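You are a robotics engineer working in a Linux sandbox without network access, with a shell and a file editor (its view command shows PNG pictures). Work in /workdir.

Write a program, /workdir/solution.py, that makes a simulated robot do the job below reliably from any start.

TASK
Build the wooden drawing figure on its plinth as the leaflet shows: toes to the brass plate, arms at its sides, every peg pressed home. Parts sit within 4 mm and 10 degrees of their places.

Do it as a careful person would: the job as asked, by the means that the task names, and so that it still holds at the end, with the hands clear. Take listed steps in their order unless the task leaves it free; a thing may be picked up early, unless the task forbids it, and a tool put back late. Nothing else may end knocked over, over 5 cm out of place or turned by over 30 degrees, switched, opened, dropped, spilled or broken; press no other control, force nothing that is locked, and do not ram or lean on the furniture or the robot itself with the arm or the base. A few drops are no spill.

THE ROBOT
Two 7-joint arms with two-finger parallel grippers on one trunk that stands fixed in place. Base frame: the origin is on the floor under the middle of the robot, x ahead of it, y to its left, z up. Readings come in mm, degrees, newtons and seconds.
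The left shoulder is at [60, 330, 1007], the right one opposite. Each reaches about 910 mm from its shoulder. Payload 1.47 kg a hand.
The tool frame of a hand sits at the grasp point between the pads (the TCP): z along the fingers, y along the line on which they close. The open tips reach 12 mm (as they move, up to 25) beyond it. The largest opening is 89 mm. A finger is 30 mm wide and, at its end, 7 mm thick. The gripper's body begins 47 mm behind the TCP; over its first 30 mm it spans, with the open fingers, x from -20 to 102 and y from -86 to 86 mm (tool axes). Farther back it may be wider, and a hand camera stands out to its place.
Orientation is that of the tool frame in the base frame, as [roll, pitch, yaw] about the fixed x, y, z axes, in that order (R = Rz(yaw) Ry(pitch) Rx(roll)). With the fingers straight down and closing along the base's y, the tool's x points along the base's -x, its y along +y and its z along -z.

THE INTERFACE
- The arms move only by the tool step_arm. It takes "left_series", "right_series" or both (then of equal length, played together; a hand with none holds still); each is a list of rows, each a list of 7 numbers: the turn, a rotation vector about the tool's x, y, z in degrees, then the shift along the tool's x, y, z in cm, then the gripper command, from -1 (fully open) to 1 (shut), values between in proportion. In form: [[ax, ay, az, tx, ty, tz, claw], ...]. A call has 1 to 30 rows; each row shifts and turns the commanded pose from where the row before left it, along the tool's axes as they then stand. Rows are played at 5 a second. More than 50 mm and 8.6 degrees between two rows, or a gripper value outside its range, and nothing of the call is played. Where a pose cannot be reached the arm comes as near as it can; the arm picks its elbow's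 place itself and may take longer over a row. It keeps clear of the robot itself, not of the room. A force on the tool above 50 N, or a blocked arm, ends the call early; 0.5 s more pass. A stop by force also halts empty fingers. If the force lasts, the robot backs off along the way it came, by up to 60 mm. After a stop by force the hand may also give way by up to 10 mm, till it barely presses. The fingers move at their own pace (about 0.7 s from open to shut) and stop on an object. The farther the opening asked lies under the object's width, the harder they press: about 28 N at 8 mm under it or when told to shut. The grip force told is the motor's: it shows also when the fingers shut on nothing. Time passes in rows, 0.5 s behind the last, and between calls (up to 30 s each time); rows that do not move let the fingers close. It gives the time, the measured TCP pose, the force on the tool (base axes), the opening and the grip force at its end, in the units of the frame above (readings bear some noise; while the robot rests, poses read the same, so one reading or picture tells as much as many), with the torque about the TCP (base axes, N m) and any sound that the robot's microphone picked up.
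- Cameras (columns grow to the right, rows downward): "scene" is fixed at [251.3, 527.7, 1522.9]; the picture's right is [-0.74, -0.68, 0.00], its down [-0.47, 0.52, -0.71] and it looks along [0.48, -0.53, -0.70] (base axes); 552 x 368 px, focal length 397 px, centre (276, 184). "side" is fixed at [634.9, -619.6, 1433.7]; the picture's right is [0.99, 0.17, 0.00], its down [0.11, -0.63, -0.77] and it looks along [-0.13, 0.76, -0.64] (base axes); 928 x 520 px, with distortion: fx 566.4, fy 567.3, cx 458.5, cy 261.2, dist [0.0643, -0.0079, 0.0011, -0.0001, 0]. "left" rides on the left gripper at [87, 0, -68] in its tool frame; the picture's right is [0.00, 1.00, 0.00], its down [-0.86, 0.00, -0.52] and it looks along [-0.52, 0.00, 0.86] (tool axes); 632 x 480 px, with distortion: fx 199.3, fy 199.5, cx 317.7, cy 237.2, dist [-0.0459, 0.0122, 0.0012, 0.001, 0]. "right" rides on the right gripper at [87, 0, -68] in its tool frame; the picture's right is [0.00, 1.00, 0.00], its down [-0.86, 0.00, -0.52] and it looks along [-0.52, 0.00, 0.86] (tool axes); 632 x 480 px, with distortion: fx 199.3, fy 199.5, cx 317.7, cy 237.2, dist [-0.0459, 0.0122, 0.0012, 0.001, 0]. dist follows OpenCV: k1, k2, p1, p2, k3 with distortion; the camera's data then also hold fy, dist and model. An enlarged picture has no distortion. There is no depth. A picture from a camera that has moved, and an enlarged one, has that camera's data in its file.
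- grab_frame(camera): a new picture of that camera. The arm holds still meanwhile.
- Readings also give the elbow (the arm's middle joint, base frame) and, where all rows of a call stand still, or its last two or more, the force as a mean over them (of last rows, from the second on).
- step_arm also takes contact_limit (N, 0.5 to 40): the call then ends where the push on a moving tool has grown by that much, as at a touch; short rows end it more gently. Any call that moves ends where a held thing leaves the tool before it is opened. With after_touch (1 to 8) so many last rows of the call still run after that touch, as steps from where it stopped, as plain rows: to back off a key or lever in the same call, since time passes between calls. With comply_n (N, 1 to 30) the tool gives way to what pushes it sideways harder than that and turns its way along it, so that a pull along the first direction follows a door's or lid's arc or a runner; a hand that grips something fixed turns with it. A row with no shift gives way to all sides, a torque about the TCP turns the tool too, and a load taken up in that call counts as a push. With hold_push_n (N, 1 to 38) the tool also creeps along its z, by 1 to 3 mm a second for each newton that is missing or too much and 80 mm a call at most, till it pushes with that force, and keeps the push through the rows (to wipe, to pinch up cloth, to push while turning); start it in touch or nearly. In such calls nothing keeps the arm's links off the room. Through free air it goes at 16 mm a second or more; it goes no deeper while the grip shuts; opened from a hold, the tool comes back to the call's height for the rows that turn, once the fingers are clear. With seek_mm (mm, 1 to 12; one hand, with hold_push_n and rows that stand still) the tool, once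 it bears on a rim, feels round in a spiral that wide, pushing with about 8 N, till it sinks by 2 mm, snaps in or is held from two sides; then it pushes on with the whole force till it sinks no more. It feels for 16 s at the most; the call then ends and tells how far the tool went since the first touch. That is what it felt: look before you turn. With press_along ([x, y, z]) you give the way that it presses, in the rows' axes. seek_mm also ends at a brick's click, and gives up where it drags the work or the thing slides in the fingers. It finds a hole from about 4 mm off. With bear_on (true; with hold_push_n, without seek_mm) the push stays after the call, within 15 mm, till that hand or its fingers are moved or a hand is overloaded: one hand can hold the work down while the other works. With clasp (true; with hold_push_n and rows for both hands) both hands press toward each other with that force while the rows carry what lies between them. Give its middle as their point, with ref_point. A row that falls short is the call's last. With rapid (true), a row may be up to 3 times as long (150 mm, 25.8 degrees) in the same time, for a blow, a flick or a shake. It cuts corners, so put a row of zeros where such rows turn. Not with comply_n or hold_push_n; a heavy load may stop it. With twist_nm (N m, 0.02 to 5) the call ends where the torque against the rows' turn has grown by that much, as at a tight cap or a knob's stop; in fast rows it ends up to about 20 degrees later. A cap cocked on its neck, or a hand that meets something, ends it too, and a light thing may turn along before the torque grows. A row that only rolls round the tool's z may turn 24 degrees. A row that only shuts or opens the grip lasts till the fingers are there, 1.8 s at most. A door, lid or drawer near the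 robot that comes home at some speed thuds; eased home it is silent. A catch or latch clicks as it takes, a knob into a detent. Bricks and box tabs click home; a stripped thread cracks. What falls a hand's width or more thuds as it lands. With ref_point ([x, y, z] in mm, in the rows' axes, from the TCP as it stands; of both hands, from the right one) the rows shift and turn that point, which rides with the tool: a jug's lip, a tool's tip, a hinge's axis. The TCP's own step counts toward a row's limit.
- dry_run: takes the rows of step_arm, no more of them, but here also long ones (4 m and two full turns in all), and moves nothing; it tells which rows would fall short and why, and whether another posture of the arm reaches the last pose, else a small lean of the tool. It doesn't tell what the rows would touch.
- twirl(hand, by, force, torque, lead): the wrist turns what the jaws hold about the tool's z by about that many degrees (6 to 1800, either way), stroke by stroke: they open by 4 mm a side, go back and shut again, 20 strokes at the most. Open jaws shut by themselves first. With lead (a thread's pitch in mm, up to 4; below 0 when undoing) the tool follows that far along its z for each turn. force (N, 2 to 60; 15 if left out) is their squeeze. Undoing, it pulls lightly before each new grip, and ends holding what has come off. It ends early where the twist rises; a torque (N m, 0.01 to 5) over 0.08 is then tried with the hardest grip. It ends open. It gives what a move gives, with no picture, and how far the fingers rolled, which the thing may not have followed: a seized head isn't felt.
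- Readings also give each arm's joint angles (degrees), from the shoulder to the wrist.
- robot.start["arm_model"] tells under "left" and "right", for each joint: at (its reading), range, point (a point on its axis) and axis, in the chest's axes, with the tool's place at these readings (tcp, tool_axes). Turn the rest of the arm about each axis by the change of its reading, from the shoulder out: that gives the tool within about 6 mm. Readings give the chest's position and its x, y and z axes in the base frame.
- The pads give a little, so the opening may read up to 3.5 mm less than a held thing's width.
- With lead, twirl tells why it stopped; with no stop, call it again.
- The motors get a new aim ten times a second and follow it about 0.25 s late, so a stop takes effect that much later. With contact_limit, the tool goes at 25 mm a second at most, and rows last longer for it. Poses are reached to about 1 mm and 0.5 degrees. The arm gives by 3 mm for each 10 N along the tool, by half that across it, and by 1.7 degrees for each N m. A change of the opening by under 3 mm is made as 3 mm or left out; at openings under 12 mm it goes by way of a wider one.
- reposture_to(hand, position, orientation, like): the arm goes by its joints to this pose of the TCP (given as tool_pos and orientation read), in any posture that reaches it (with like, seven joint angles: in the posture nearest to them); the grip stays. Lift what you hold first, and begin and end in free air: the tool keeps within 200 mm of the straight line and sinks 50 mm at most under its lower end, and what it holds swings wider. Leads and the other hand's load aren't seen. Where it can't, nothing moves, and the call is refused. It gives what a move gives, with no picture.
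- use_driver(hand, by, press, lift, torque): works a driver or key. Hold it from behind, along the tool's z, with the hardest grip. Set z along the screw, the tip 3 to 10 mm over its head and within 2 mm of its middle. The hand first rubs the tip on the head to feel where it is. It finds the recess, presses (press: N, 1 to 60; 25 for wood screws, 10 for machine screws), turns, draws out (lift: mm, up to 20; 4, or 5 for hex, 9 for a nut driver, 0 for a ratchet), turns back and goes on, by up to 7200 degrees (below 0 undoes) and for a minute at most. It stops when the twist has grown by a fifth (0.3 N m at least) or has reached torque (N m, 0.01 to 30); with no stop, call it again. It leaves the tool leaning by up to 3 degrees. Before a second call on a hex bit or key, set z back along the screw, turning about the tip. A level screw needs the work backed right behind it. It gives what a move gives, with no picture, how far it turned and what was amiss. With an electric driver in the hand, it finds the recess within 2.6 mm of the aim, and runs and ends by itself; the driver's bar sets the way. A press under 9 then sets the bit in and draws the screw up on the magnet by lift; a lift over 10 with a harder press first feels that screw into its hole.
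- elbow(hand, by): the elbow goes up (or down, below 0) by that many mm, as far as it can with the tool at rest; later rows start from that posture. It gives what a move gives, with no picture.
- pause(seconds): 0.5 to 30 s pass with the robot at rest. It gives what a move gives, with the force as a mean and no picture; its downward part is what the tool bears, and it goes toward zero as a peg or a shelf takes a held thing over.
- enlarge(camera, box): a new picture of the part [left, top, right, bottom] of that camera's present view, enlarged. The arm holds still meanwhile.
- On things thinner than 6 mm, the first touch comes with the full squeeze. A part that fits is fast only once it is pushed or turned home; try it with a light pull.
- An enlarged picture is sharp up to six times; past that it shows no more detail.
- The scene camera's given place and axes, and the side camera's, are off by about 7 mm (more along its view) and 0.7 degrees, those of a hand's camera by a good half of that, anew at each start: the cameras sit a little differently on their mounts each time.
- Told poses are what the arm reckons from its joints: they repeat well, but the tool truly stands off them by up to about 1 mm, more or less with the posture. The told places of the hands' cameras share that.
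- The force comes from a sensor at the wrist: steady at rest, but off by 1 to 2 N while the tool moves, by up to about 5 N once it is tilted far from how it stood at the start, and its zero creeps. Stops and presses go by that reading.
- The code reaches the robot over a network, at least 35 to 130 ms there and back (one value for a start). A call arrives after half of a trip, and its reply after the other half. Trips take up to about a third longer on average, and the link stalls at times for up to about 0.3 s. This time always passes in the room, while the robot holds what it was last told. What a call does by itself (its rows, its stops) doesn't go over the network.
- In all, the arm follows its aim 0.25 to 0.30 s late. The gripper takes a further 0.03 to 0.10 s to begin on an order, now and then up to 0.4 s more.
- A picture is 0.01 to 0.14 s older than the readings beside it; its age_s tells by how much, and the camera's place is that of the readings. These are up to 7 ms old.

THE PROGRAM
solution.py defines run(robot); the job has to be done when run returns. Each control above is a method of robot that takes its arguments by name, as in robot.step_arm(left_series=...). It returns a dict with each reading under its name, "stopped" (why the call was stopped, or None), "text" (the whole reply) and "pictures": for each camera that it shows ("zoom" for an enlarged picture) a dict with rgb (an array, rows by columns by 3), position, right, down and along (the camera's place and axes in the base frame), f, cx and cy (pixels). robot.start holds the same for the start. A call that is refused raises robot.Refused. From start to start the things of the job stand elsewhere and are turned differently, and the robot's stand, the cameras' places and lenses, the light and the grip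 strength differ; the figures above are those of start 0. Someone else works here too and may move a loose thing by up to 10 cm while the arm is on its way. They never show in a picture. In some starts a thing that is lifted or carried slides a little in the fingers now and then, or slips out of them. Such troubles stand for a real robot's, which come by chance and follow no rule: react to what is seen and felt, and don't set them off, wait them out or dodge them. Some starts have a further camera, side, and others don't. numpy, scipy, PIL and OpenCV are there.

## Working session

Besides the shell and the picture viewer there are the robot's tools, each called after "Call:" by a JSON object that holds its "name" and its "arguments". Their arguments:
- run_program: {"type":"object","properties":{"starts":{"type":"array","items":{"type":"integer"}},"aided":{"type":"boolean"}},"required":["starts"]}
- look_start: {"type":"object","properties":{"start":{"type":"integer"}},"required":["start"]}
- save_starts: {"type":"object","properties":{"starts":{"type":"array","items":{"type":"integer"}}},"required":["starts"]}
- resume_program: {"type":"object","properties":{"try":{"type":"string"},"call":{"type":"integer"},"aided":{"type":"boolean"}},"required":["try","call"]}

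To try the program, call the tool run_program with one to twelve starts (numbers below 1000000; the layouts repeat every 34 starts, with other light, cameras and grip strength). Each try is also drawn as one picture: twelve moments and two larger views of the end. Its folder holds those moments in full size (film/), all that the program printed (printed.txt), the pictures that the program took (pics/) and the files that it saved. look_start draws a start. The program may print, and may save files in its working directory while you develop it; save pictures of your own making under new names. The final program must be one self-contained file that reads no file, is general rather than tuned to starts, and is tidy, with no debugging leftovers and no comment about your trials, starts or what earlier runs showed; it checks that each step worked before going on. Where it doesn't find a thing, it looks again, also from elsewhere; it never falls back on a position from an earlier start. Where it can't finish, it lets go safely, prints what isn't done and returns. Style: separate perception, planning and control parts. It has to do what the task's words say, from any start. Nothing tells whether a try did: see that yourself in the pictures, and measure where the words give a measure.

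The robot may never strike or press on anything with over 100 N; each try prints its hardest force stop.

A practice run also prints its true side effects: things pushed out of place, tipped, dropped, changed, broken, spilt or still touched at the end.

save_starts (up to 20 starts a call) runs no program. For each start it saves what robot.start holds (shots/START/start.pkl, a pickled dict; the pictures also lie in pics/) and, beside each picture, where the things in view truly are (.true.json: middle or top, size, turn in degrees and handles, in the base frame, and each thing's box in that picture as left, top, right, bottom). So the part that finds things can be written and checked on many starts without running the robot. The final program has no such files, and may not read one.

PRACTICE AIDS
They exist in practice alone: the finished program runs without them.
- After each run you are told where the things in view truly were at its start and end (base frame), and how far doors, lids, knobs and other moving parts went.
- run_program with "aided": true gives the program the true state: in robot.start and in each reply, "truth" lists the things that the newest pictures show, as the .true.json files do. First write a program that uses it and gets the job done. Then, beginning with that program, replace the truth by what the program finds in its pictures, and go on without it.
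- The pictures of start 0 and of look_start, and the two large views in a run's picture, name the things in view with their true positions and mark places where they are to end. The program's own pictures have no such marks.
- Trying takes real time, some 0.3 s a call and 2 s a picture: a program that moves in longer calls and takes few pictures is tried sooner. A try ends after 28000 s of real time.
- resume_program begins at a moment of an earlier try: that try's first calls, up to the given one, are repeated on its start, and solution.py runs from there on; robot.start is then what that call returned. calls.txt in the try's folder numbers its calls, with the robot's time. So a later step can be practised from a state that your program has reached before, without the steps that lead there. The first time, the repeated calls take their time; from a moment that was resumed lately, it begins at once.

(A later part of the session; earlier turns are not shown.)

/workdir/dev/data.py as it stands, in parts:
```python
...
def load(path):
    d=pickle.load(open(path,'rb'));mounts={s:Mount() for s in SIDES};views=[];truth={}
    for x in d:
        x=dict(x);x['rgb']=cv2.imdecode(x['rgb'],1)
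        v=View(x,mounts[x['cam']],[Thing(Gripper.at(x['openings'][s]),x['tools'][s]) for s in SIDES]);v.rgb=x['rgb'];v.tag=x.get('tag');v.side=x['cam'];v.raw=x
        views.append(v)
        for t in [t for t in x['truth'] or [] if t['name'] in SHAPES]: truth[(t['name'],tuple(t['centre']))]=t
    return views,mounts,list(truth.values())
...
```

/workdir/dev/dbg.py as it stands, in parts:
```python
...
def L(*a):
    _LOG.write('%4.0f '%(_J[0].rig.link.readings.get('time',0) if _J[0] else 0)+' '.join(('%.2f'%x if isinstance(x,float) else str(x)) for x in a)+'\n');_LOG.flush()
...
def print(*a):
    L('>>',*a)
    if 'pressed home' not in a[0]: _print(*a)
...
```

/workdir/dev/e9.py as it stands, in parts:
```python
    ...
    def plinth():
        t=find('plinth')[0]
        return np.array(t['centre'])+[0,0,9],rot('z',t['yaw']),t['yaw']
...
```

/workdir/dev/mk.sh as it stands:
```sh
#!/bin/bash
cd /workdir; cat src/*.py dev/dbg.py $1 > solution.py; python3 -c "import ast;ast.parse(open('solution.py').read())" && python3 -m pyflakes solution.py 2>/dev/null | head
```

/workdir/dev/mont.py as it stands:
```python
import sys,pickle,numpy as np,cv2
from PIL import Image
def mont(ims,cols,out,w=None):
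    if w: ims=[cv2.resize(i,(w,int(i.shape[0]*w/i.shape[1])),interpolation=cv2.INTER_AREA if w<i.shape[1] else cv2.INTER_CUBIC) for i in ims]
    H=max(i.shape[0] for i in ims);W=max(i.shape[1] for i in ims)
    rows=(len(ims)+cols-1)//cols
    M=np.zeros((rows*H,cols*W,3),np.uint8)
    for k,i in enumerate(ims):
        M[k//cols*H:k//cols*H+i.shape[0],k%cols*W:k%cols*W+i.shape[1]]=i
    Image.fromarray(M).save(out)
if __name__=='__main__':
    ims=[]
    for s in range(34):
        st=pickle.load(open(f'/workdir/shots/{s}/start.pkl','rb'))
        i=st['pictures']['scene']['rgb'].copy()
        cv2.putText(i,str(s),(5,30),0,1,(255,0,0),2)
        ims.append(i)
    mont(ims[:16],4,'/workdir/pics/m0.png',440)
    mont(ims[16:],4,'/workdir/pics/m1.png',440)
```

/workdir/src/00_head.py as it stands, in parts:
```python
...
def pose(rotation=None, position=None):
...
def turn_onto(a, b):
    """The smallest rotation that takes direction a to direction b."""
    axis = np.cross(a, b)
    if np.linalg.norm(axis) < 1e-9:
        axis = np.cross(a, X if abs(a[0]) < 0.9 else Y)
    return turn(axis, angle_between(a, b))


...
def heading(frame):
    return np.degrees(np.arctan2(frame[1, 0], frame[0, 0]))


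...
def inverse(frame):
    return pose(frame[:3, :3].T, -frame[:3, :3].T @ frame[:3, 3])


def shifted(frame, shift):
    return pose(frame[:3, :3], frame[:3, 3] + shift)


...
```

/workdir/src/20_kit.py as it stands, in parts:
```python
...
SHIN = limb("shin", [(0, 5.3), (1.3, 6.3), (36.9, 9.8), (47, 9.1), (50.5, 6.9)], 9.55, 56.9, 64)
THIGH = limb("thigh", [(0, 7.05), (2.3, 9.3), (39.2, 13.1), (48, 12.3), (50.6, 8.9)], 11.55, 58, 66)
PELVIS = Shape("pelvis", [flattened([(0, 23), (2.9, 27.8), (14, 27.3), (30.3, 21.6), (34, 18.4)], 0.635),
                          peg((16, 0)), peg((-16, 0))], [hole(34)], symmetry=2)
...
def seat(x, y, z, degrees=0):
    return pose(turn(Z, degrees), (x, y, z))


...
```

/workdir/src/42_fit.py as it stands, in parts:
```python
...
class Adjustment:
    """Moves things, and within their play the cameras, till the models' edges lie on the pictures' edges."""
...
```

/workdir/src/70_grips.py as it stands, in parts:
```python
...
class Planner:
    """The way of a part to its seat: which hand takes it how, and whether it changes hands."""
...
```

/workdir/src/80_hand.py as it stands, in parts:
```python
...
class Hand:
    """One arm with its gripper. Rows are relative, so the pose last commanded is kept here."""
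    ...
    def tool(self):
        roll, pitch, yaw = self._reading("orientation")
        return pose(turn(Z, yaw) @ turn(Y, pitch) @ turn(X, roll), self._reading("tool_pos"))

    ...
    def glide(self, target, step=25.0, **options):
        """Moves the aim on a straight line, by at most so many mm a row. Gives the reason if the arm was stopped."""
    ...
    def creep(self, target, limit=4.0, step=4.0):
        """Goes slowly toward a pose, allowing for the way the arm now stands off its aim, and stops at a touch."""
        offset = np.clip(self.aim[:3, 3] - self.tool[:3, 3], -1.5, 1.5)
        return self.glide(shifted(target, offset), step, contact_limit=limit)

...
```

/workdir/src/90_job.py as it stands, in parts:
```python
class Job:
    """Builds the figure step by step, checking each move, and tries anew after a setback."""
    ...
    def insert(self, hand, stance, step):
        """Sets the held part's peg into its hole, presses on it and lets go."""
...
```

View /tmp/o.png

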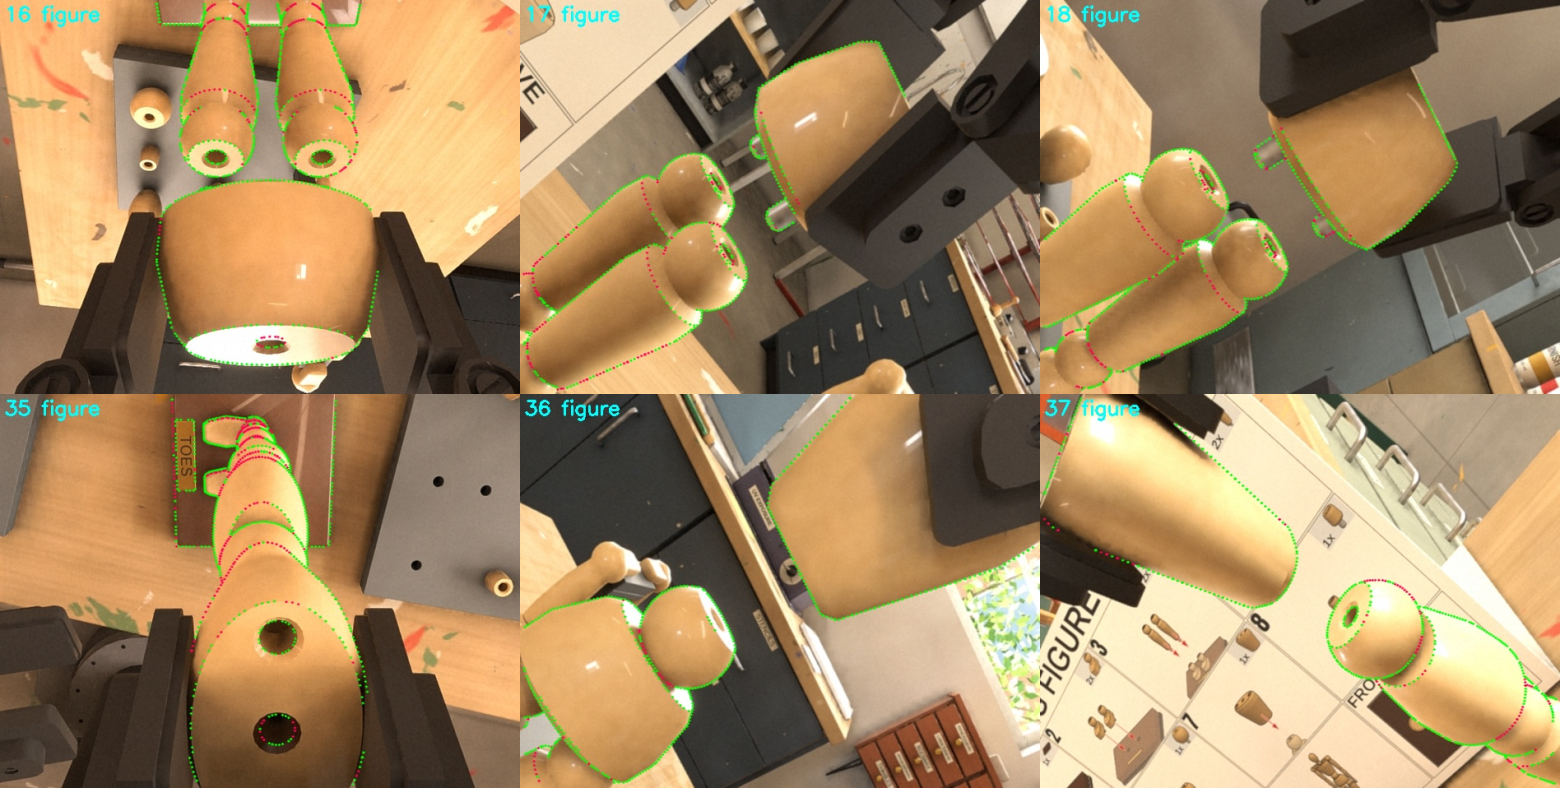

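```bash
cd /workdir; python3 - <<'E'
import pickle,json
d=pickle.load(open('runs/027_start14/dump.pkl','rb'))
T={}
for v in d['views'][-30:]:
    t=v['truth']
    if not t: continue
    for x in (t['things'] if isinstance(t,dict) else t): T[(x['name'],round(x['centre'][2]/5),round(x['centre'][1]/10))]=x
for k,x in sorted(T.items(),key=lambda kv:kv[1]['centre'][2]): print({a:b for a,b in x.items() if a not in('box',)})
E
ls shots/14/pics; tail -5 runs/027_start14/printed.txt
```

```text
{'name': 'leg board', 'centre': [607.0, 184.0, 748.0], 'size': [170.0, 170.0, 17.0], 'yaw': -94.0, 'tilt': 0, 'foot_top_z': [740.0, 757.0]}
{'name': 'figure plinth', 'centre': [609.0, -38.0, 749.0], 'size': [122.0, 102.0, 18.0], 'yaw': -165.0, 'tilt': 0, 'foot_top_z': [740.0, 758.0]}
{'name': 'wooden foot', 'centre': [622.0, -24.0, 765.0], 'size': [18.0, 38.0, 30.0], 'yaw': -165.0, 'tilt': 0, 'foot_top_z': [750.0, 780.0]}
{'name': 'wooden foot', 'centre': [591.0, -32.0, 765.0], 'size': [18.0, 38.0, 30.0], 'yaw': -165.0, 'tilt': 0, 'foot_top_z': [750.0, 780.0]}
{'name': 'wooden head', 'centre': [574.0, -271.0, 771.0], 'size': [28.0, 28.0, 45.0], 'yaw': -86.0, 'tilt': 0, 'foot_top_z': [749.0, 794.0]}
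{'name': 'wooden head', 'centre': [575.0, -271.0, 801.0], 'size': [28.0, 28.0, 45.0], 'yaw': -86.0, 'tilt': 0, 'foot_top_z': [778.0, 823.0]}
{'name': 'wooden shin', 'centre': [625.0, -34.0, 808.0], 'size': [20.0, 20.0, 72.0], 'yaw': -120.0, 'tilt': 0, 'foot_top_z': [772.0, 844.0]}
{'name': 'wooden shin', 'centre': [594.0, -42.0, 808.0], 'size': [20.0, 20.0, 72.0], 'yaw': -46.0, 'tilt': 0, 'foot_top_z': [772.0, 844.0]}
{'name': 'trunk board', 'centre': [628.0, -212.0, 821.0], 'size': [170.0, 170.0, 163.0], 'yaw': -86.0, 'tilt': 0, 'foot_top_z': [740.0, 903.0]}
{'name': 'wooden arm', 'centre': [696.0, -237.0, 840.0], 'size': [36.0, 19.0, 147.0], 'yaw': -86.0, 'tilt': 0, 'foot_top_z': [767.0, 914.0]}
{'name': 'wooden arm', 'centre': [699.0, -276.0, 866.0], 'size': [36.0, 19.0, 147.0], 'yaw': -85.0, 'tilt': 0, 'foot_top_z': [792.0, 939.0]}
{'name': 'wooden thigh', 'centre': [594.0, -42.0, 873.0], 'size': [26.0, 26.0, 74.0], 'yaw': -165.0, 'tilt': 0, 'foot_top_z': [836.0, 910.0]}
{'name': 'wooden thigh', 'centre': [625.0, -34.0, 873.0], 'size': [26.0, 26.0, 74.0], 'yaw': -165.0, 'tilt': 0, 'foot_top_z': [836.0, 910.0]}
{'name': 'figure leaflet', 'centre': [832.0, 180.0, 873.0], 'size': [420.0, 193.0, 265.0], 'yaw': -90.0, 'tilt': 0, 'foot_top_z': [740.0, 1005.0]}
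{'name': 'wooden pelvis', 'centre': [609.0, -38.0, 923.0], 'size': [55.0, 35.0, 42.0], 'yaw': -165.0, 'tilt': 0, 'foot_top_z': [902.0, 944.0]}
{'name': 'waist ball', 'centre': [609.0, -38.0, 950.0], 'size': [28.0, 28.0, 28.0], 'yaw': -60.0, 'tilt': 0, 'foot_top_z': [936.0, 964.0]}
{'name': 'wooden arm', 'centre': [638.0, -31.0, 956.0], 'size': [36.0, 19.0, 147.0], 'yaw': 14.0, 'tilt': 0, 'foot_top_z': [883.0, 1029.0]}
{'name': 'wooden arm', 'centre': [580.0, -45.0, 956.0], 'size': [36.0, 19.0, 147.0], 'yaw': -166.0, 'tilt': 0, 'foot_top_z': [883.0, 1029.0]}
{'name': 'wooden arm', 'centre': [580.0, -45.0, 958.0], 'size': [36.0, 19.0, 147.0], 'yaw': -166.0, 'tilt': 0, 'foot_top_z': [885.0, 1032.0]}
{'name': 'wooden arm', 'centre': [638.0, -31.0, 976.0], 'size': [36.0, 19.0, 147.0], 'yaw': 14.0, 'tilt': 0, 'foot_top_z': [902.0, 1049.0]}
{'name': 'wooden arm', 'centre': [580.0, -45.0, 976.0], 'size': [36.0, 19.0, 147.0], 'yaw': -166.0, 'tilt': 0, 'foot_top_z': [903.0, 1050.0]}
{'name': 'wooden arm', 'centre': [540.0, -52.0, 981.0], 'size': [36.0, 19.0, 147.0], 'yaw': -166.0, 'tilt': 3, 'foot_top_z': [907.0, 1055.0]}
{'name': 'wooden chest piece', 'centre': [609.0, -38.0, 991.0], 'size': [55.0, 33.0, 54.0], 'yaw': -166.0, 'tilt': 0, 'foot_top_z': [964.0, 1018.0]}
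{'name': 'wooden neck', 'centre': [609.0, -38.0, 1022.0], 'size': [15.0, 15.0, 23.0], 'yaw': -91.0, 'tilt': 0, 'foot_top_z': [1011.0, 1034.0]}
{'name': 'wooden head', 'centre': [609.0, -38.0, 1048.0], 'size': [28.0, 28.0, 45.0], 'yaw': -48.0, 'tilt': 0, 'foot_top_z': [1025.0, 1070.0]}
{'name': 'wooden head', 'centre': [609.0, -38.0, 1067.0], 'size': [28.0, 28.0, 45.0], 'yaw': -49.0, 'tilt': 1, 'foot_top_z': [1044.0, 1090.0]}
{'name': 'wooden head', 'centre': [610.0, -39.0, 1071.0], 'size': [28.0, 28.0, 45.0], 'yaw': -49.0, 'tilt': 7, 'foot_top_z': [1046.0, 1095.0]}
000_left.json
000_left.png
000_left.true.json
000_right.json
000_right.png
000_right.true.json
000_scene.json
000_scene.png
000_scene.true.json
000_side.json
000_side.png
000_side.true.json
The figure is built.
```

```bash
cd /workdir; ls runs | tr '\n' ' '; echo; ls runs/001*/ runs/001*/pics | head -40; ls /tmp/*.png | head -40
```

```text
003_start0 004_start11 005_start11 006_start14 007_start14 008_start14 009_start14 010_start48 011_start14 012_start48 013_start48 014_start48 015_start116 015_start82 016_start116 016_start82 017_start150 018_start150 019_start150 020_start0 021_start1 022_start34 022_start35 022_start36 022_start37 022_start38 022_start39 022_start40 022_start41 022_start42 022_start43 023_start14 024_start14 025_start14 026_start14 027_start14 
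/tmp/o.png
/tmp/r.pngls: cannot access 'runs/001*/': No such file or directory
ls: cannot access 'runs/001*/pics': No such file or directory
```

```bash
cd /workdir; ls runs/003_start0/pics runs/004_start11/pics runs/005_start11/pics | grep png | tr '\n' ' '; python3 - <<'E'
import sys,glob,cv2
sys.path.insert(0,'dev')
from mont import mont
fs=sorted(glob.glob('runs/003_start0/pics/*.png'))+sorted(glob.glob('runs/004_start11/pics/*.png'))
print(len(fs))
ims=[cv2.resize(cv2.imread(f),(320,240))[...,::-1] for f in fs[:24]]
mont(ims,6,'/tmp/o.png',None)
E
```

```text
000_left.png 000_right.png 000_scene.png 000_side.png 001_zoom.png 002_zoom.png 003_zoom.png 004_zoom.png 005_zoom.png 006_zoom.png 000_left.png 000_right.png 000_scene.png 000_side.png 003_zoom.png 007_zoom.png 011_zoom.png 014_zoom.png 019_zoom.png 023_zoom.png 026_zoom.png 030_zoom.png 000_left.png 000_right.png 000_scene.png 000_side.png 005_zoom.png 006_zoom.png 007_zoom.png 008_zoom.png 010_zoom.png 011_zoom.png 012_zoom.png 014_zoom.png 015_zoom.png 016_zoom.png 019_zoom.png 020_zoom.png 021_zoom.png 023_zoom.png 024_zoom.png 025_zoom.png 026_zoom.png 030_zoom.png 031_zoom.png 032_zoom.png 034_zoom.png 035_zoom.png 037_zoom.png 038_zoom.png 040_zoom.png 041_zoom.png 044_zoom.png 045_zoom.png 046_zoom.png 051_zoom.png 053_zoom.png 056_zoom.png 058_zoom.png 061_zoom.png 063_zoom.png 066_zoom.png 068_zoom.png 071_zoom.png 073_zoom.png 076_zoom.png 078_zoom.png 081_zoom.png 083_zoom.png 086_zoom.png 22
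```

View /tmp/o.png

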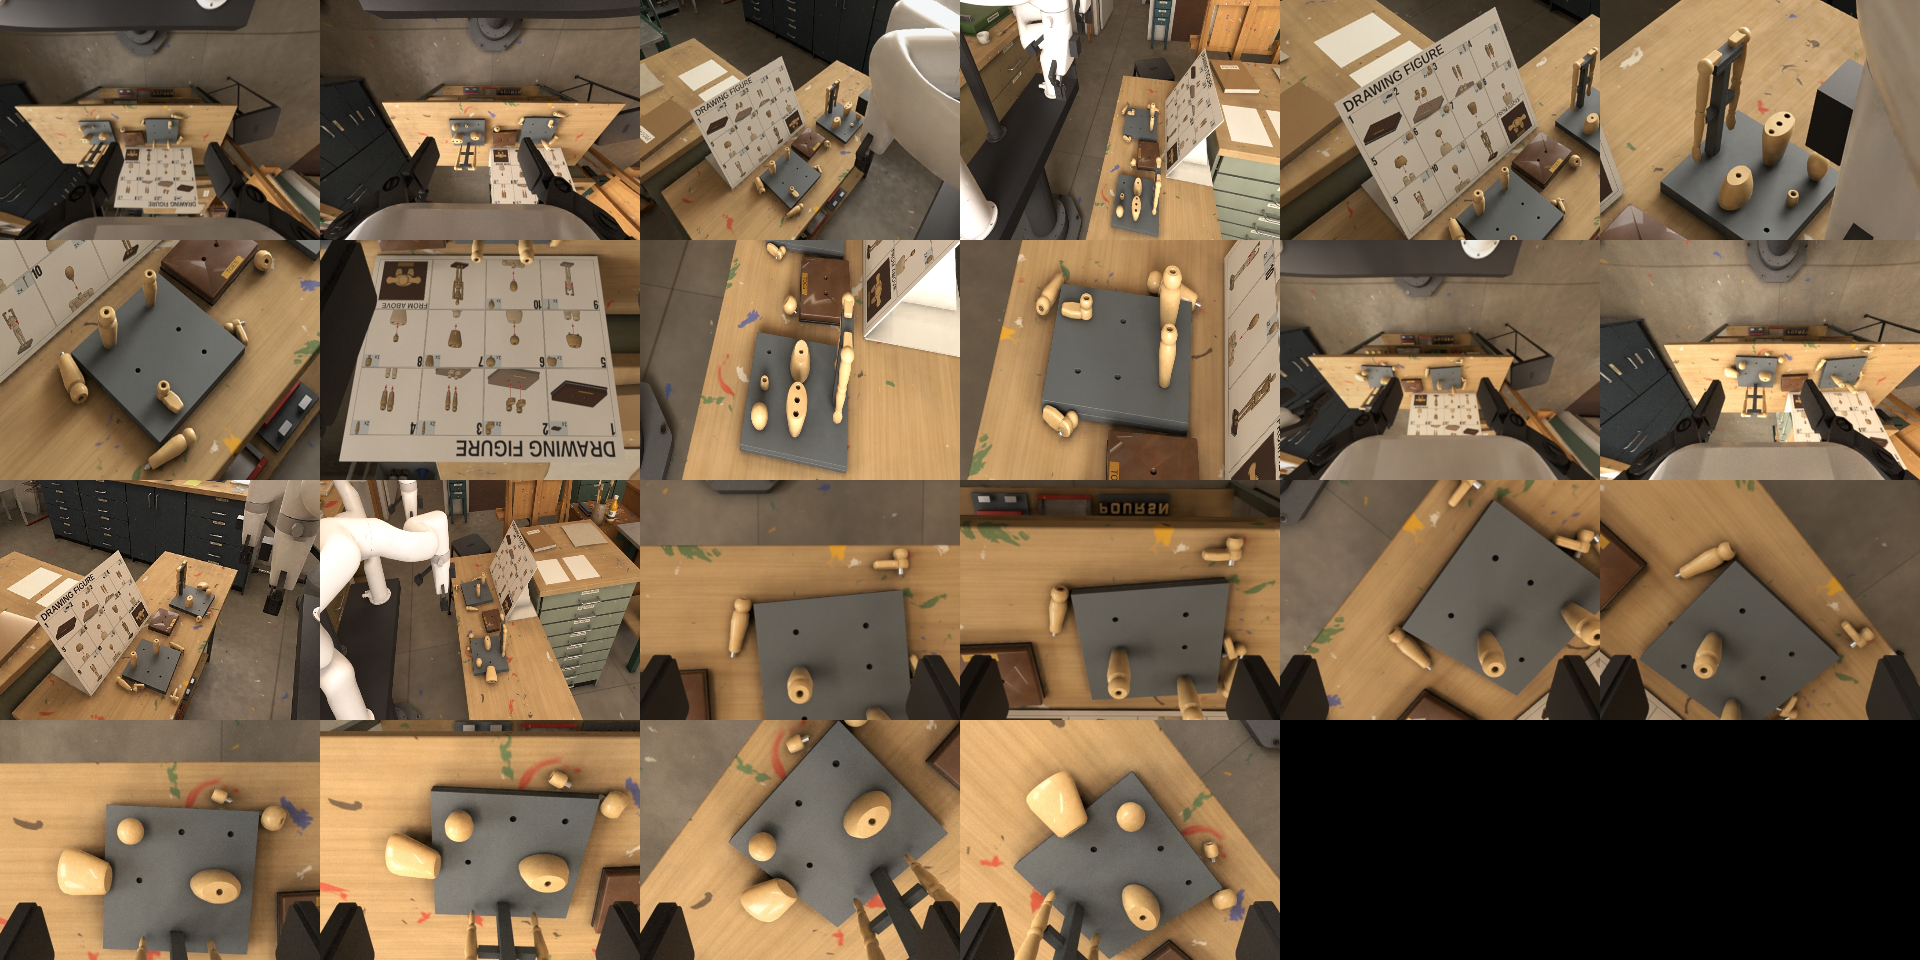

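```bash
cd /workdir; cat > dev/x5.py <<'E'

PELVIS.symmetry=THIGH.symmetry=SHIN.symmetry=1
_pk=Planner.pick
def _pick(P,parts,f):
    x=(inverse(P.scene.plinth.pose)@P.goal.frame)[0,3]
    if abs(x)>5: parts=[p for p in parts if p.seat is not None and p.seat[0,3]*x>0] or parts
    return _pk(P,parts,f)
Planner.pick=_pick
_p2=Hand.press
def _press2(h,at,unloaded,limit,deepest):
    r=_p2(h,at,unloaded,limit,deepest)
    if h.shape in (PELVIS,) and limit>15:
        a=h.aim;z=h.tool[2,3]
        for k in range(3):
            h.glide(shifted(h.aim,.8*Z));f=h.force-unloaded;L('pull %.1f'%(h.tool[2,3]-z),f)
            if f[2]<-3: break
        h.creep(a,4,2)
        raise RuntimeError('end of test')
    return r
Hand.press=_press2
E
dev/mk.sh dev/x5.py
```

```text
(no output)
```

Call:
{"name": "run_program", "arguments": {"starts": [14], "aided": true}}

```text
start 14: the program ran to its end; ended at 642 s after 431 calls; force stops 0; side effects: fig hips is still touched; picture: runs/028_start14/film.png
truly, at the start (base frame, mm): figure plinth middle [609.0, -38.0, 749.0], turned -165.0 degrees; wooden pelvis middle [625.0, -173.0, 770.0], turned -86.0 degrees; wooden arm middle [691.0, -178.0, 840.0], turned 94.0 degrees; wooden arm middle [696.0, -237.0, 840.0], turned -86.0 degrees; wooden foot middle [551.0, 227.0, 764.0], turned -94.0 degrees; wooden shin middle [610.0, 223.0, 785.0], turned -94.0 degrees; wooden thigh middle [665.0, 220.0, 786.0], turned -94.0 degrees; wooden foot middle [546.0, 147.0, 764.0], turned -94.0 degrees; wooden shin middle [660.0, 140.0, 785.0], turned -94.0 degrees; wooden thigh middle [605.0, 143.0, 786.0], turned -94.0 degrees; waist ball middle [566.0, -162.0, 763.0], turned -86.0 degrees; wooden chest piece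 middle [631.0, -257.0, 784.0], turned -86.0 degrees; wooden neck middle [570.0, -217.0, 760.0], turned -86.0 degrees; wooden head middle [574.0, -272.0, 771.0], turned -86.0 degrees; leg board middle [607.0, 183.0, 748.0], turned -94.0 degrees; figure leaflet middle [832.0, 180.0, 873.0], turned -90.0 degrees
truly, at the end (base frame, mm): figure plinth middle [609.0, -38.0, 749.0], turned -165.0 degrees; wooden pelvis middle [609.0, -39.0, 924.0], turned -165.0 degrees; wooden arm middle [691.0, -178.0, 840.0], turned 94.0 degrees; wooden arm middle [696.0, -237.0, 840.0], turned -86.0 degrees; wooden foot middle [621.0, -23.0, 765.0], turned -165.0 degrees; wooden shin middle [624.0, -34.0, 808.0], turned -148.0 degrees; wooden thigh middle [624.0, -34.0, 873.0], turned -150.0 degrees; wooden foot middle [591.0, -31.0, 765.0], turned -165.0 degrees; wooden shin middle [593.0, -42.0, 808.0], turned -165.0 degrees; wooden thigh middle [593.0, -43.0, 873.0], turned -167.0 degrees; waist ball middle [566.0, -162.0, 763.0], turned -86.0 degrees; wooden chest piece middle [631.0, -257.0, 784.0], turned -86.0 degrees; wooden neck middle [570.0, -217.0, 760.0], turned -86.0 degrees; wooden head middle [574.0, -271.0, 771.0], turned -86.0 degrees; trunk board middle [628.0, -212.0, 821.0], turned -86.0 degrees; leg board middle [607.0, 184.0, 748.0], turned -94.0 degrees
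foot: the left hand was held up: out of reach
pelvis: the right hand was held up: stopped in row 4 (right hand): the held thing left the tool; the commanded pose is now the measured one
Traceback (most recent call last):
  File "solution.py", line 2501, in run
    try: J.run()
         ~~~~~^^
  File "solution.py", line 2032, in run
    self.advance(max(waiting, key=self._urgency))
    ~~~~~~~~~~~~^^^^^^^^^^^^^^^^^^^^^^^^^^^^^^^^^
  File "solution.py", line 2423, in g
    pre=before(*a,**k) if before else None;t=time.process_time();r=f(*a,**k)
                                                                   ~^^^^^^^^
  File "solution.py", line 2057, in advance
    self.insert(*self.ready_to_place(hand, step), step)
    ~~~~~~~~~~~^^^^^^^^^^^^^^^^^^^^^^^^^^^^^^^^^^^^^^^^
  File "solution.py", line 2309, in insert
    if self._enter(hand, step, shifted(seated, offset)):
       ~~~~~~~~~~~^^^^^^^^^^^^^^^^^^^^^^^^^^^^^^^^^^^^^
  File "solution.py", line 2291, in _enter
    hand.press(peg, unloaded, 22, seated[2, 3] - 2)
    ~~~~~~~~~~^^^^^^^^^^^^^^^^^^^^^^^^^^^^^^^^^^^^^
  File "solution.py", line 2522, in _press2
    raise RuntimeError('end of test')
RuntimeError: end of test
```

```bash
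cd /workdir; cat > dev/lg.sh <<'E'
#!/bin/bash
cut -c1-${2:-190} /workdir/runs/$1*/log.txt | grep -v " held \|placing\|creep.*\] $\|recheck\|shut\|snap $\|pressed home\|STATE\| figure \|  match\|posture off"
E
chmod +x dev/lg.sh; dev/lg.sh 028
```

```text
  55 surveyed cpu 9 missing [] plinth [609.8 -38. ] -165.3 leaflet [833. 180.] -90
  55 PLAN foot lean 1 [551. 228. 764.] left direct cost 2.70 w 16.10 open 32.10 tilt 15 cpu 1
 107 creep left [-0.1 -0.5  6.2] F [-0.1  0.4  0.6] STOP
 110 press False 4.0:3 -1.5:0(3,-1) -2.4:-0(-0,2) lat 2.9 off [-0.6  0.8]
 116 press True 3.5:3 3.3:7 3.2:10 3.1:14 2.0:16* 2.0:0 lat 2.3 off [-0.5  0.8]
 118 check right foot dz 0.2 v 16 0.71 cam [ 1.5 -1.  -2.2]
 118 PLAN foot lean 1 [546. 148. 764.] left direct cost 4.14 w 16.10 open 32.10 tilt 45 cpu 0
 141    REFUSED reposture_to it found no way there; nothing moved left [  20.2   31.5   11.2  106.1   71.    27.  -108.1] [  31.2    7.7    3.2  100.4  143.3  -36.8 -126.6] [  33.9    8.9   
 150 LAY
 156    REFUSED reposture_to it found no way there; nothing moved left [-37.6  33.9  42.7 141.   26.  -37.3 -37.4] [-41.2  -4.3  44.2 138.7  -1.   -0.8   5.1] [  33.9    9.    22.1  152.2 -1
 165 creep left [1.3 0.1 2.5] F [-0.3  0.2  0. ] STOP
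 185 PLAN foot lean 16 [588. 348. 751.] left direct cost 4.75 w 16.10 open 32.10 tilt 16 cpu 1
 230 creep left [ 0.2 -0.4  5.3] F [0.2 0.2 0.1] STOP
 234 press False 3.1:3 3.0:8 -2.4:5(1,-2) -2.0:0 lat 2.1 off [-0.4  0.6]
 241 press True 3.9:2 3.8:5 3.7:9 3.6:12 2.3:16* 2.3:0 lat 2.0 off [-0.5 -0. ]
 243 check left foot dz 0.3 v 27 0.64 cam [-0.2 -1.3 -2.8]
 243 PLAN shin lean 0 [610. 224. 786.] left direct cost 1.79 w 19.60 open 35.60 tilt 15 cpu 1
 288 press True 3.6:3 3.5:7 3.4:10 3.3:14 2.3:18* 2.3:0 lat 1.3 off [-0.6 -0.1]
 291 check right shin dz 0.4 v 34 0.87 cam [-2.1 -0.6 -0.6]
 291 PLAN shin lean 1 [660. 141. 785.] left direct cost 1.96 w 19.60 open 35.60 tilt 1 cpu 1
 331 creep left [ 0.3 -0.6  4.3] F [-0.2  0.2  0.2] STOP
 334 press False 2.0:3(-1,1) -2.5:3 -2.5:1 lat 1.6 off [ 0.  -0.5]
 341 press True 3.4:5 3.4:9 3.3:12 3.1:16 2.3:18* 2.4:1 lat 1.1 off [-0.4 -0.1]
 343 check left shin dz 0.1 v 41 0.85 cam [-1.8 -1.2 -0.8]
 343 PLAN thigh lean 0 [665. 221. 786.] left direct cost 1.87 w 26.20 open 42.20 tilt 15 cpu 1
 385 press True 3.3:1 3.3:2 3.2:6 3.0:11 2.9:15 0.5:16* 0.6:1 lat 0.9 off [-0.8  0.1]
 387 check right thigh dz 0.4 v 48 0.83 cam [-0.6  0.7  0.7]
 387 PLAN thigh lean 0 [605. 144. 786.] left direct cost 1.74 w 26.20 open 42.20 tilt 15 cpu 0
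 455 press True 3.6:2 3.4:4 3.3:7 3.3:10 3.1:13 3.1:16 2.0:18* 2.1:0 lat 2.3 off [0.7 0.6]
 458 check left thigh dz 0.2 v 55 0.82 cam [ 0.1  0.3 -0.8]
 458 PLAN pelvis lean 0 [ 626. -173.  770.] right direct cost 8.21 w 55.40 open 62.40 tilt 15 cpu 1
 541 surveyed cpu 9 missing [] plinth [609.3 -37.8] -165.4 leaflet [833. 179.] -90
 541 PLAN pelvis lean 0 [ 626. -173.  770.] left direct cost 8.88 w 55.40 open 71.40 tilt 45 cpu 0
 572    REFUSED reposture_to it found no way there; nothing moved left [ 18.6  12.9   7.8  89.   42.   52.9 110.9] [ 47.5  20.8   6.  102.6 -60.2  45.9 -83.6] [ -17.2  -13.4  -25.8  150.1   
 637 press False 3.0:-1 2.1:-0 2.1:2 2.0:6 2.0:9 2.0:14 1.9:18 1.6:22 -4.1:19 -3.6:-0 lat 1.3 off [ 0.8 -0.7]
 639 pull 0.5 [-0.4  0.2  0. ]
 640 pull 1.1 [ 0.  -0.1 -0.2]
 641 pull 2.3 [-0.2  0.2 -0.4]
 642 >> Traceback (most recent call last):
  File "solution.py", line 2501, in run
    try: J.run()
         ~~~~~^^
  File "solution.py", line 2032, in run
    self.advance(max(waiting, key=self._urgency))
    ~~~~~~~~~~~~^^^^^^^^^^^^^^^^^^^^^^^^^^^^^^^^^
  File "solution.py", line 2423, in g
    pre=before(*a,**k) if before else None;t=time.process_time();r=f(*a,**k)
                                                                   ~^^^^^^^^
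  File "solution.py", line 2057, in advance
    self.insert(*self.ready_to_place(hand, step), step)
    ~~~~~~~~~~~^^^^^^^^^^^^^^^^^^^^^^^^^^^^^^^^^^^^^^^^
  File "solution.py", line 2309, in insert
    if self._enter(hand, step, shifted(seated, offset)):
       ~~~~~~~~~~~^^^^^^^^^^^^^^^^^^^^^^^^^^^^^^^^^^^^^
  File "solution.py", line 2291, in _enter
    hand.press(peg, unloaded, 22, seated[2, 3] - 2)
    ~~~~~~~~~~^^^^^^^^^^^^^^^^^^^^^^^^^^^^^^^^^^^^^
  File "solution.py", line 2522, in _press2
    raise RuntimeError('end of test')
RuntimeError: end of test

 642 real 419 cpu 54
```

```bash
cd /workdir; ls runs/028_start14 | grep state | tr '\n' ' '; grep STATE runs/028_start14/log.txt | head -5; grep -n " 29[01]\.[0-9]" runs/028_start14/calls.txt | cut -c1-100; cat >> dev/x5.py <<'E'
RESUME="028_start14/state_0290.pkl"
_ar=Adjustment.run
def _run(A,*a,**k):
    keep=[(t,t.pose.copy()) for t in A.things if t.shape in (SHIN,THIGH)]
    r=_ar(A,*a,**k)
    for t,p in keep: t.pose=pose(turn_onto(p[:3,2],t.pose[:3,2])@p[:3,:3],t.pose[:3,3])
    return r
Adjustment.run=_run
E
head -3 runs/028_start14/calls.txt
```

```text
state_0055.pkl state_0118.pkl state_0185.pkl state_0243.pkl state_0291.pkl state_0343.pkl state_0387.pkl state_0458.pkl state_0541.pkl   55 STATE state_0055.pkl 55.3 right foot
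 118 STATE state_0118.pkl 118.5 left foot
 185 STATE state_0185.pkl 185.4 left foot
 243 STATE state_0243.pkl 243.1 right shin
 291 STATE state_0291.pkl 291.0 left shin
201:201 291.0 s step_arm
202:202 291.0 s enlarge
203:203 291.1 s enlarge
1 3.3 s reposture_to
2 5.4 s reposture_to
3 8.9 s reposture_to
```

```bash
cd /workdir; sed -i 's/state_0290/state_0291/' dev/x5.py; dev/mk.sh dev/x5.py; sed -n 199,206p runs/028_start14/calls.txt
```

```text
199 288.5 s step_arm
200 289.5 s step_arm
201 291.0 s step_arm
202 291.0 s enlarge
203 291.1 s enlarge
204 293.5 s step_arm
205 297.0 s reposture_to
206 297.8 s step_arm
```

Call:
{"name": "resume_program", "arguments": {"try": "028_start14", "call": 203, "aided": true}}

```text
start 14: the program ran to its end; ended at 654 s after 239 calls; force stops 0; side effects: fig hips is still touched; picture: runs/029_start14/film.png
truly, at the start (base frame, mm): figure plinth middle [609.0, -38.0, 749.0], turned -165.0 degrees; wooden pelvis middle [625.0, -173.0, 770.0], turned -86.0 degrees; wooden arm middle [691.0, -178.0, 840.0], turned 94.0 degrees; wooden arm middle [696.0, -237.0, 840.0], turned -86.0 degrees; wooden foot middle [551.0, 227.0, 764.0], turned -94.0 degrees; wooden shin middle [610.0, 223.0, 785.0], turned -94.0 degrees; wooden thigh middle [665.0, 220.0, 786.0], turned -94.0 degrees; wooden foot middle [546.0, 147.0, 764.0], turned -94.0 degrees; wooden shin middle [660.0, 140.0, 785.0], turned -94.0 degrees; wooden thigh middle [605.0, 143.0, 786.0], turned -94.0 degrees; waist ball middle [566.0, -162.0, 763.0], turned -86.0 degrees; wooden chest piece middle [631.0, -257.0, 784.0], turned -86.0 degrees; wooden neck middle [570.0, -217.0, 760.0], turned -86.0 degrees; wooden head middle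 [574.0, -272.0, 771.0], turned -86.0 degrees; leg board middle [607.0, 183.0, 748.0], turned -94.0 degrees; figure leaflet middle [832.0, 180.0, 873.0], turned -90.0 degrees
truly, at the end (base frame, mm): figure plinth middle [609.0, -38.0, 749.0], turned -165.0 degrees; wooden pelvis middle [609.0, -38.0, 923.0], turned 15.0 degrees; wooden arm middle [691.0, -178.0, 840.0], turned 94.0 degrees; wooden arm middle [696.0, -237.0, 840.0], turned -86.0 degrees; wooden foot middle [621.0, -23.0, 765.0], turned -165.0 degrees; wooden shin middle [624.0, -34.0, 808.0], turned -150.0 degrees; wooden thigh middle [624.0, -34.0, 873.0], turned -150.0 degrees; wooden foot middle [590.0, -31.0, 765.0], turned -165.0 degrees; wooden shin middle [593.0, -42.0, 808.0], turned -166.0 degrees; wooden thigh middle [594.0, -42.0, 873.0], turned -168.0 degrees; waist ball middle [566.0, -162.0, 763.0], turned -86.0 degrees; wooden chest piece middle [632.0, -260.0, 784.0], turned -87.0 degrees; wooden neck middle [570.0, -217.0, 760.0], turned -86.0 degrees; wooden head middle [574.0, -272.0, 771.0], turned -86.0 degrees; trunk board middle [628.0, -212.0, 821.0], turned -86.0 degrees; leg board middle [607.0, 184.0, 748.0], turned -94.0 degrees
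pelvis: the right hand was held up: stopped in row 4 (right hand): the held thing left the tool; the commanded pose is now the measured one
Traceback (most recent call last):
  File "solution.py", line 2501, in run
    try: J.run()
         ~~~~~^^
  File "solution.py", line 2032, in run
    self.advance(max(waiting, key=self._urgency))
    ~~~~~~~~~~~~^^^^^^^^^^^^^^^^^^^^^^^^^^^^^^^^^
  File "solution.py", line 2423, in g
    pre=before(*a,**k) if before else None;t=time.process_time();r=f(*a,**k)
                                                                   ~^^^^^^^^
  File "solution.py", line 2057, in advance
    self.insert(*self.ready_to_place(hand, step), step)
    ~~~~~~~~~~~^^^^^^^^^^^^^^^^^^^^^^^^^^^^^^^^^^^^^^^^
  File "solution.py", line 2309, in insert
    if self._enter(hand, step, shifted(seated, offset)):
       ~~~~~~~~~~~^^^^^^^^^^^^^^^^^^^^^^^^^^^^^^^^^^^^^
  File "solution.py", line 2291, in _enter
    hand.press(peg, unloaded, 22, seated[2, 3] - 2)
    ~~~~~~~~~~^^^^^^^^^^^^^^^^^^^^^^^^^^^^^^^^^^^^^
  File "solution.py", line 2522, in _press2
    raise RuntimeError('end of test')
RuntimeError: end of test
```

```bash
cd /workdir; sed -i 's/^PELVIS.symmetry=THIGH/THIGH/' dev/x5.py; cat >> dev/x5.py <<'E'
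_up=Job.update
def _update(J,steps):
    _up(J,steps)
    for p in J.scene.loose:
        if p.shape in (SHIN,THIGH) and p.base is not None:
            L('yaw',heading(p.pose),heading(p.base.pose));p.pose=seat(*p.pose[:3,3],heading(p.base.pose))
Job.update=_update
E
dev/mk.sh dev/x5.py; dev/lg.sh 029 | grep -v "^  \|^$" | head -30
```

```text
 294 PLAN shin lean 1 [660. 141. 785.] left direct cost 1.96 w 19.60 open 35.60 tilt 1 cpu 1
 332 creep left [ 0.3 -0.5  4.9] F [-0.5  0.2  0. ] STOP
 335 press False 2.7:3(-2,1) -2.2:1 -2.2:0 lat 1.8 off [-0.2 -0.2]
 342 press True 3.7:3 3.6:6 3.6:9 3.5:13 2.2:15* 2.2:3 lat 1.8 off [-0.5 -0. ]
 344 check left shin dz 0.4 v 6 0.83 cam [ 1.5 -0.1 -0.1]
 344 PLAN thigh lean 0 [665. 221. 786.] left direct cost 1.87 w 26.20 open 42.20 tilt 15 cpu 1
 387 press True 3.8:1 3.6:5 3.5:8 3.4:11 3.2:14 1.0:15** 1.0:1 lat 0.7 off [-0.1  0. ]
 390 check right thigh dz -0.6 v 13 0.83 cam [-0.3  0.7  0.7]
 390 PLAN thigh lean 0 [605. 144. 786.] left direct cost 1.74 w 26.20 open 42.20 tilt 15 cpu 1
 452 press True 3.3:3 3.2:7 3.1:11 3.0:15 1.8:17* 1.8:3 lat 0.8 off [ 0.3 -0.6]
 455 check left thigh dz 0.2 v 20 0.80 cam [ 1.1 -0.1 -0.8]
 455 PLAN pelvis lean 0 [ 626. -173.  770.] right direct cost 8.21 w 55.40 open 62.40 tilt 15 cpu 1
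 552 surveyed cpu 12 missing [] plinth [609.5 -37.9] -165.4 leaflet [833. 180.] -90
 552 PLAN pelvis lean 180 [ 619. -211.  781.] right MOVE cost 13.15 w 52.23 open 68.23 tilt 20 cpu 2
 573 LAY
 594 PLAN pelvis lean 180 [ 597. -385.  764.] right direct cost 5.27 w 35.20 open 51.20 tilt 75 cpu 0
 650 press False 2.5:3 2.2:8 2.1:13 2.0:18 2.0:22 -1.2:22 -1.2:3 lat 1.3 off [-0.5  1.1]
 651 pull 0.0 [ 0.  -0.3  1.3]
 652 pull 0.0 [ 0.  -0.3  0.8]
 653 pull 1.2 [ 0.  -0.2  0. ]
 654 >> Traceback (most recent call last):
RuntimeError: end of test
 654 real 357 cpu 35
```

Call:
{"name": "resume_program", "arguments": {"try": "028_start14", "call": 203, "aided": true}}

```text
start 14: the program ran to its end; ended at 527 s after 160 calls; force stops 0; side effects: fig hips is still touched; picture: runs/030_start14/film.png
truly, at the start (base frame, mm): figure plinth middle [609.0, -38.0, 749.0], turned -165.0 degrees; wooden pelvis middle [625.0, -173.0, 770.0], turned -86.0 degrees; wooden arm middle [691.0, -178.0, 840.0], turned 94.0 degrees; wooden arm middle [696.0, -237.0, 840.0], turned -86.0 degrees; wooden foot middle [551.0, 227.0, 764.0], turned -94.0 degrees; wooden shin middle [610.0, 223.0, 785.0], turned -94.0 degrees; wooden thigh middle [665.0, 220.0, 786.0], turned -94.0 degrees; wooden foot middle [546.0, 147.0, 764.0], turned -94.0 degrees; wooden shin middle [660.0, 140.0, 785.0], turned -94.0 degrees; wooden thigh middle [605.0, 143.0, 786.0], turned -94.0 degrees; waist ball middle [566.0, -162.0, 763.0], turned -86.0 degrees; wooden chest piece middle [631.0, -257.0, 784.0], turned -86.0 degrees; wooden neck middle [570.0, -217.0, 760.0], turned -86.0 degrees; wooden head middle [574.0, -272.0, 771.0], turned -86.0 degrees; leg board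 middle [607.0, 183.0, 748.0], turned -94.0 degrees; figure leaflet middle [832.0, 180.0, 873.0], turned -90.0 degrees
truly, at the end (base frame, mm): figure plinth middle [609.0, -38.0, 749.0], turned -165.0 degrees; wooden pelvis middle [609.0, -38.0, 923.0], turned 15.0 degrees; wooden arm middle [692.0, -178.0, 840.0], turned 94.0 degrees; wooden arm middle [697.0, -237.0, 840.0], turned -86.0 degrees; wooden foot middle [621.0, -23.0, 765.0], turned -165.0 degrees; wooden shin middle [624.0, -34.0, 808.0], turned -150.0 degrees; wooden thigh middle [624.0, -34.0, 873.0], turned -166.0 degrees; wooden foot middle [590.0, -31.0, 765.0], turned -165.0 degrees; wooden shin middle [593.0, -42.0, 808.0], turned -166.0 degrees; wooden thigh middle [593.0, -42.0, 873.0], turned -175.0 degrees; waist ball middle [566.0, -162.0, 763.0], turned -86.0 degrees; wooden chest piece middle [632.0, -257.0, 784.0], turned -86.0 degrees; wooden neck middle [570.0, -217.0, 760.0], turned -86.0 degrees; wooden head middle [575.0, -271.0, 771.0], turned -86.0 degrees; trunk board middle [628.0, -212.0, 821.0], turned -86.0 degrees; leg board middle [607.0, 184.0, 748.0], turned -94.0 degrees
Traceback (most recent call last):
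  File "solution.py", line 2501, in run
    try: J.run()
         ~~~~~^^
  File "solution.py", line 2032, in run
    self.advance(max(waiting, key=self._urgency))
    ~~~~~~~~~~~~^^^^^^^^^^^^^^^^^^^^^^^^^^^^^^^^^
  File "solution.py", line 2423, in g
    pre=before(*a,**k) if before else None;t=time.process_time();r=f(*a,**k)
                                                                   ~^^^^^^^^
  File "solution.py", line 2057, in advance
    self.insert(*self.ready_to_place(hand, step), step)
    ~~~~~~~~~~~^^^^^^^^^^^^^^^^^^^^^^^^^^^^^^^^^^^^^^^^
  File "solution.py", line 2309, in insert
    if self._enter(hand, step, shifted(seated, offset)):
       ~~~~~~~~~~~^^^^^^^^^^^^^^^^^^^^^^^^^^^^^^^^^^^^^
  File "solution.py", line 2291, in _enter
    hand.press(peg, unloaded, 22, seated[2, 3] - 2)
    ~~~~~~~~~~^^^^^^^^^^^^^^^^^^^^^^^^^^^^^^^^^^^^^
  File "solution.py", line 2522, in _press2
    raise RuntimeError('end of test')
RuntimeError: end of test
```

```bash
cd /workdir; dev/lg.sh 030 | grep -v "^  \|^$" | head -14; grep -h " ! " runs/028_start14/log.txt runs/029_start14/log.txt | cut -c1-150; python3 - <<'E'
import pickle,json
for r in ('028','029'):
  d=pickle.load(open(f'runs/{r}_start14/dump.pkl','rb'));last={}
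  for v in d['views']:
    t=v['truth']
    if not t: continue
    for x in (t['things'] if isinstance(t,dict) else t):
        c=x['centre']
        if x['name'].split()[-1] in('foot','shin','thigh') and abs(c[1]+35)<16 and x['tilt']<3:
            k=(x['name'][7:],'R' if c[0]<608 else 'L');val=(c[2],x['foot_top_z'],x['yaw'])
            if last.get(k)!=val: print(r,v['n'],k,val)
            last[k]=val
E
```

```text
 294 yaw -93.70 -93.60
 294 yaw -96.64 -93.60
 294 yaw -91.50 -93.60
 294 PLAN shin lean 0 [661. 140. 785.] left direct cost 1.96 w 19.60 open 35.60 tilt 0 cpu 1
 331 creep left [ 0.2 -0.3  4.6] F [-0.2  0.   0.2] STOP
 334 press False 2.3:3 -2.3:2(1,-2) -2.3:1 lat 2.5 off [-0.3 -0.5]
 340 press True 3.6:3 3.5:7 3.4:11 3.3:14 2.3:17* 2.3:1 lat 1.4 off [-0.6 -0.4]
 343 check left shin dz 0.4 v 6 0.82 cam [ 1.4 -0.1 -0.1]
 343 yaw -93.60 -93.60
 343 yaw -93.60 -93.60
 343 PLAN thigh lean 0 [665. 221. 786.] left direct cost 1.87 w 26.20 open 42.20 tilt 15 cpu 0
 383 press True 3.7:2 3.5:6 3.3:10 3.1:14 0.8:15** 0.8:1 lat 1.5 off [-0.4 -0.1]
 386 check right thigh dz -0.6 v 13 0.82 cam [-0.4  1.1  0.7]
 386 yaw -93.60 -93.60
 115    ! step_arm heard: snap 
 239    ! step_arm heard: snap 
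 287    ! step_arm heard: snap 
 339    ! step_arm heard: snap 
 383    ! step_arm heard: snap 
 453    ! step_arm heard: snap 
 487    ! step_arm stopped in row 4 (right hand): the held thing left the tool; the commanded pose is now the measured one
 340    ! step_arm heard: snap 
 386    ! step_arm heard: snap, snap 
 450    ! step_arm heard: snap 
 481    ! step_arm stopped in row 4 (right hand): the held thing left the tool; the commanded pose is now the measured one
028 12 ('foot', 'L') (788.0, [773.0, 803.0], -166.0)
028 13 ('foot', 'L') (787.0, [772.0, 802.0], -166.0)
028 15 ('foot', 'L') (765.0, [750.0, 780.0], -165.0)
028 23 ('foot', 'R') (789.0, [774.0, 804.0], -164.0)
028 26 ('foot', 'R') (765.0, [750.0, 780.0], -165.0)
028 30 ('shin', 'L') (832.0, [796.0, 868.0], -147.0)
028 33 ('shin', 'L') (808.0, [772.0, 844.0], -148.0)
028 37 ('shin', 'R') (831.0, [795.0, 867.0], -165.0)
028 40 ('shin', 'R') (808.0, [772.0, 844.0], -165.0)
028 44 ('thigh', 'L') (896.0, [859.0, 933.0], -148.0)
028 46 ('thigh', 'L') (896.0, [859.0, 934.0], -148.0)
028 47 ('thigh', 'L') (873.0, [836.0, 910.0], -150.0)
028 51 ('thigh', 'R') (898.0, [861.0, 935.0], -167.0)
028 54 ('thigh', 'R') (873.0, [836.0, 910.0], -167.0)
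029 0 ('foot', 'L') (765.0, [750.0, 780.0], -165.0)
029 0 ('shin', 'L') (809.0, [773.0, 845.0], -150.0)
029 0 ('foot', 'R') (765.0, [750.0, 780.0], -165.0)
029 2 ('shin', 'R') (831.0, [795.0, 867.0], -165.0)
029 3 ('shin', 'R') (831.0, [795.0, 867.0], -166.0)
029 4 ('shin', 'R') (831.0, [795.0, 867.0], -165.0)
029 5 ('shin', 'R') (808.0, [772.0, 844.0], -166.0)
029 9 ('thigh', 'L') (898.0, [861.0, 935.0], -150.0)
029 12 ('shin', 'L') (808.0, [772.0, 844.0], -150.0)
029 12 ('thigh', 'L') (873.0, [836.0, 910.0], -150.0)
029 16 ('thigh', 'R') (897.0, [860.0, 934.0], -167.0)
029 19 ('thigh', 'R') (873.0, [836.0, 910.0], -168.0)
```

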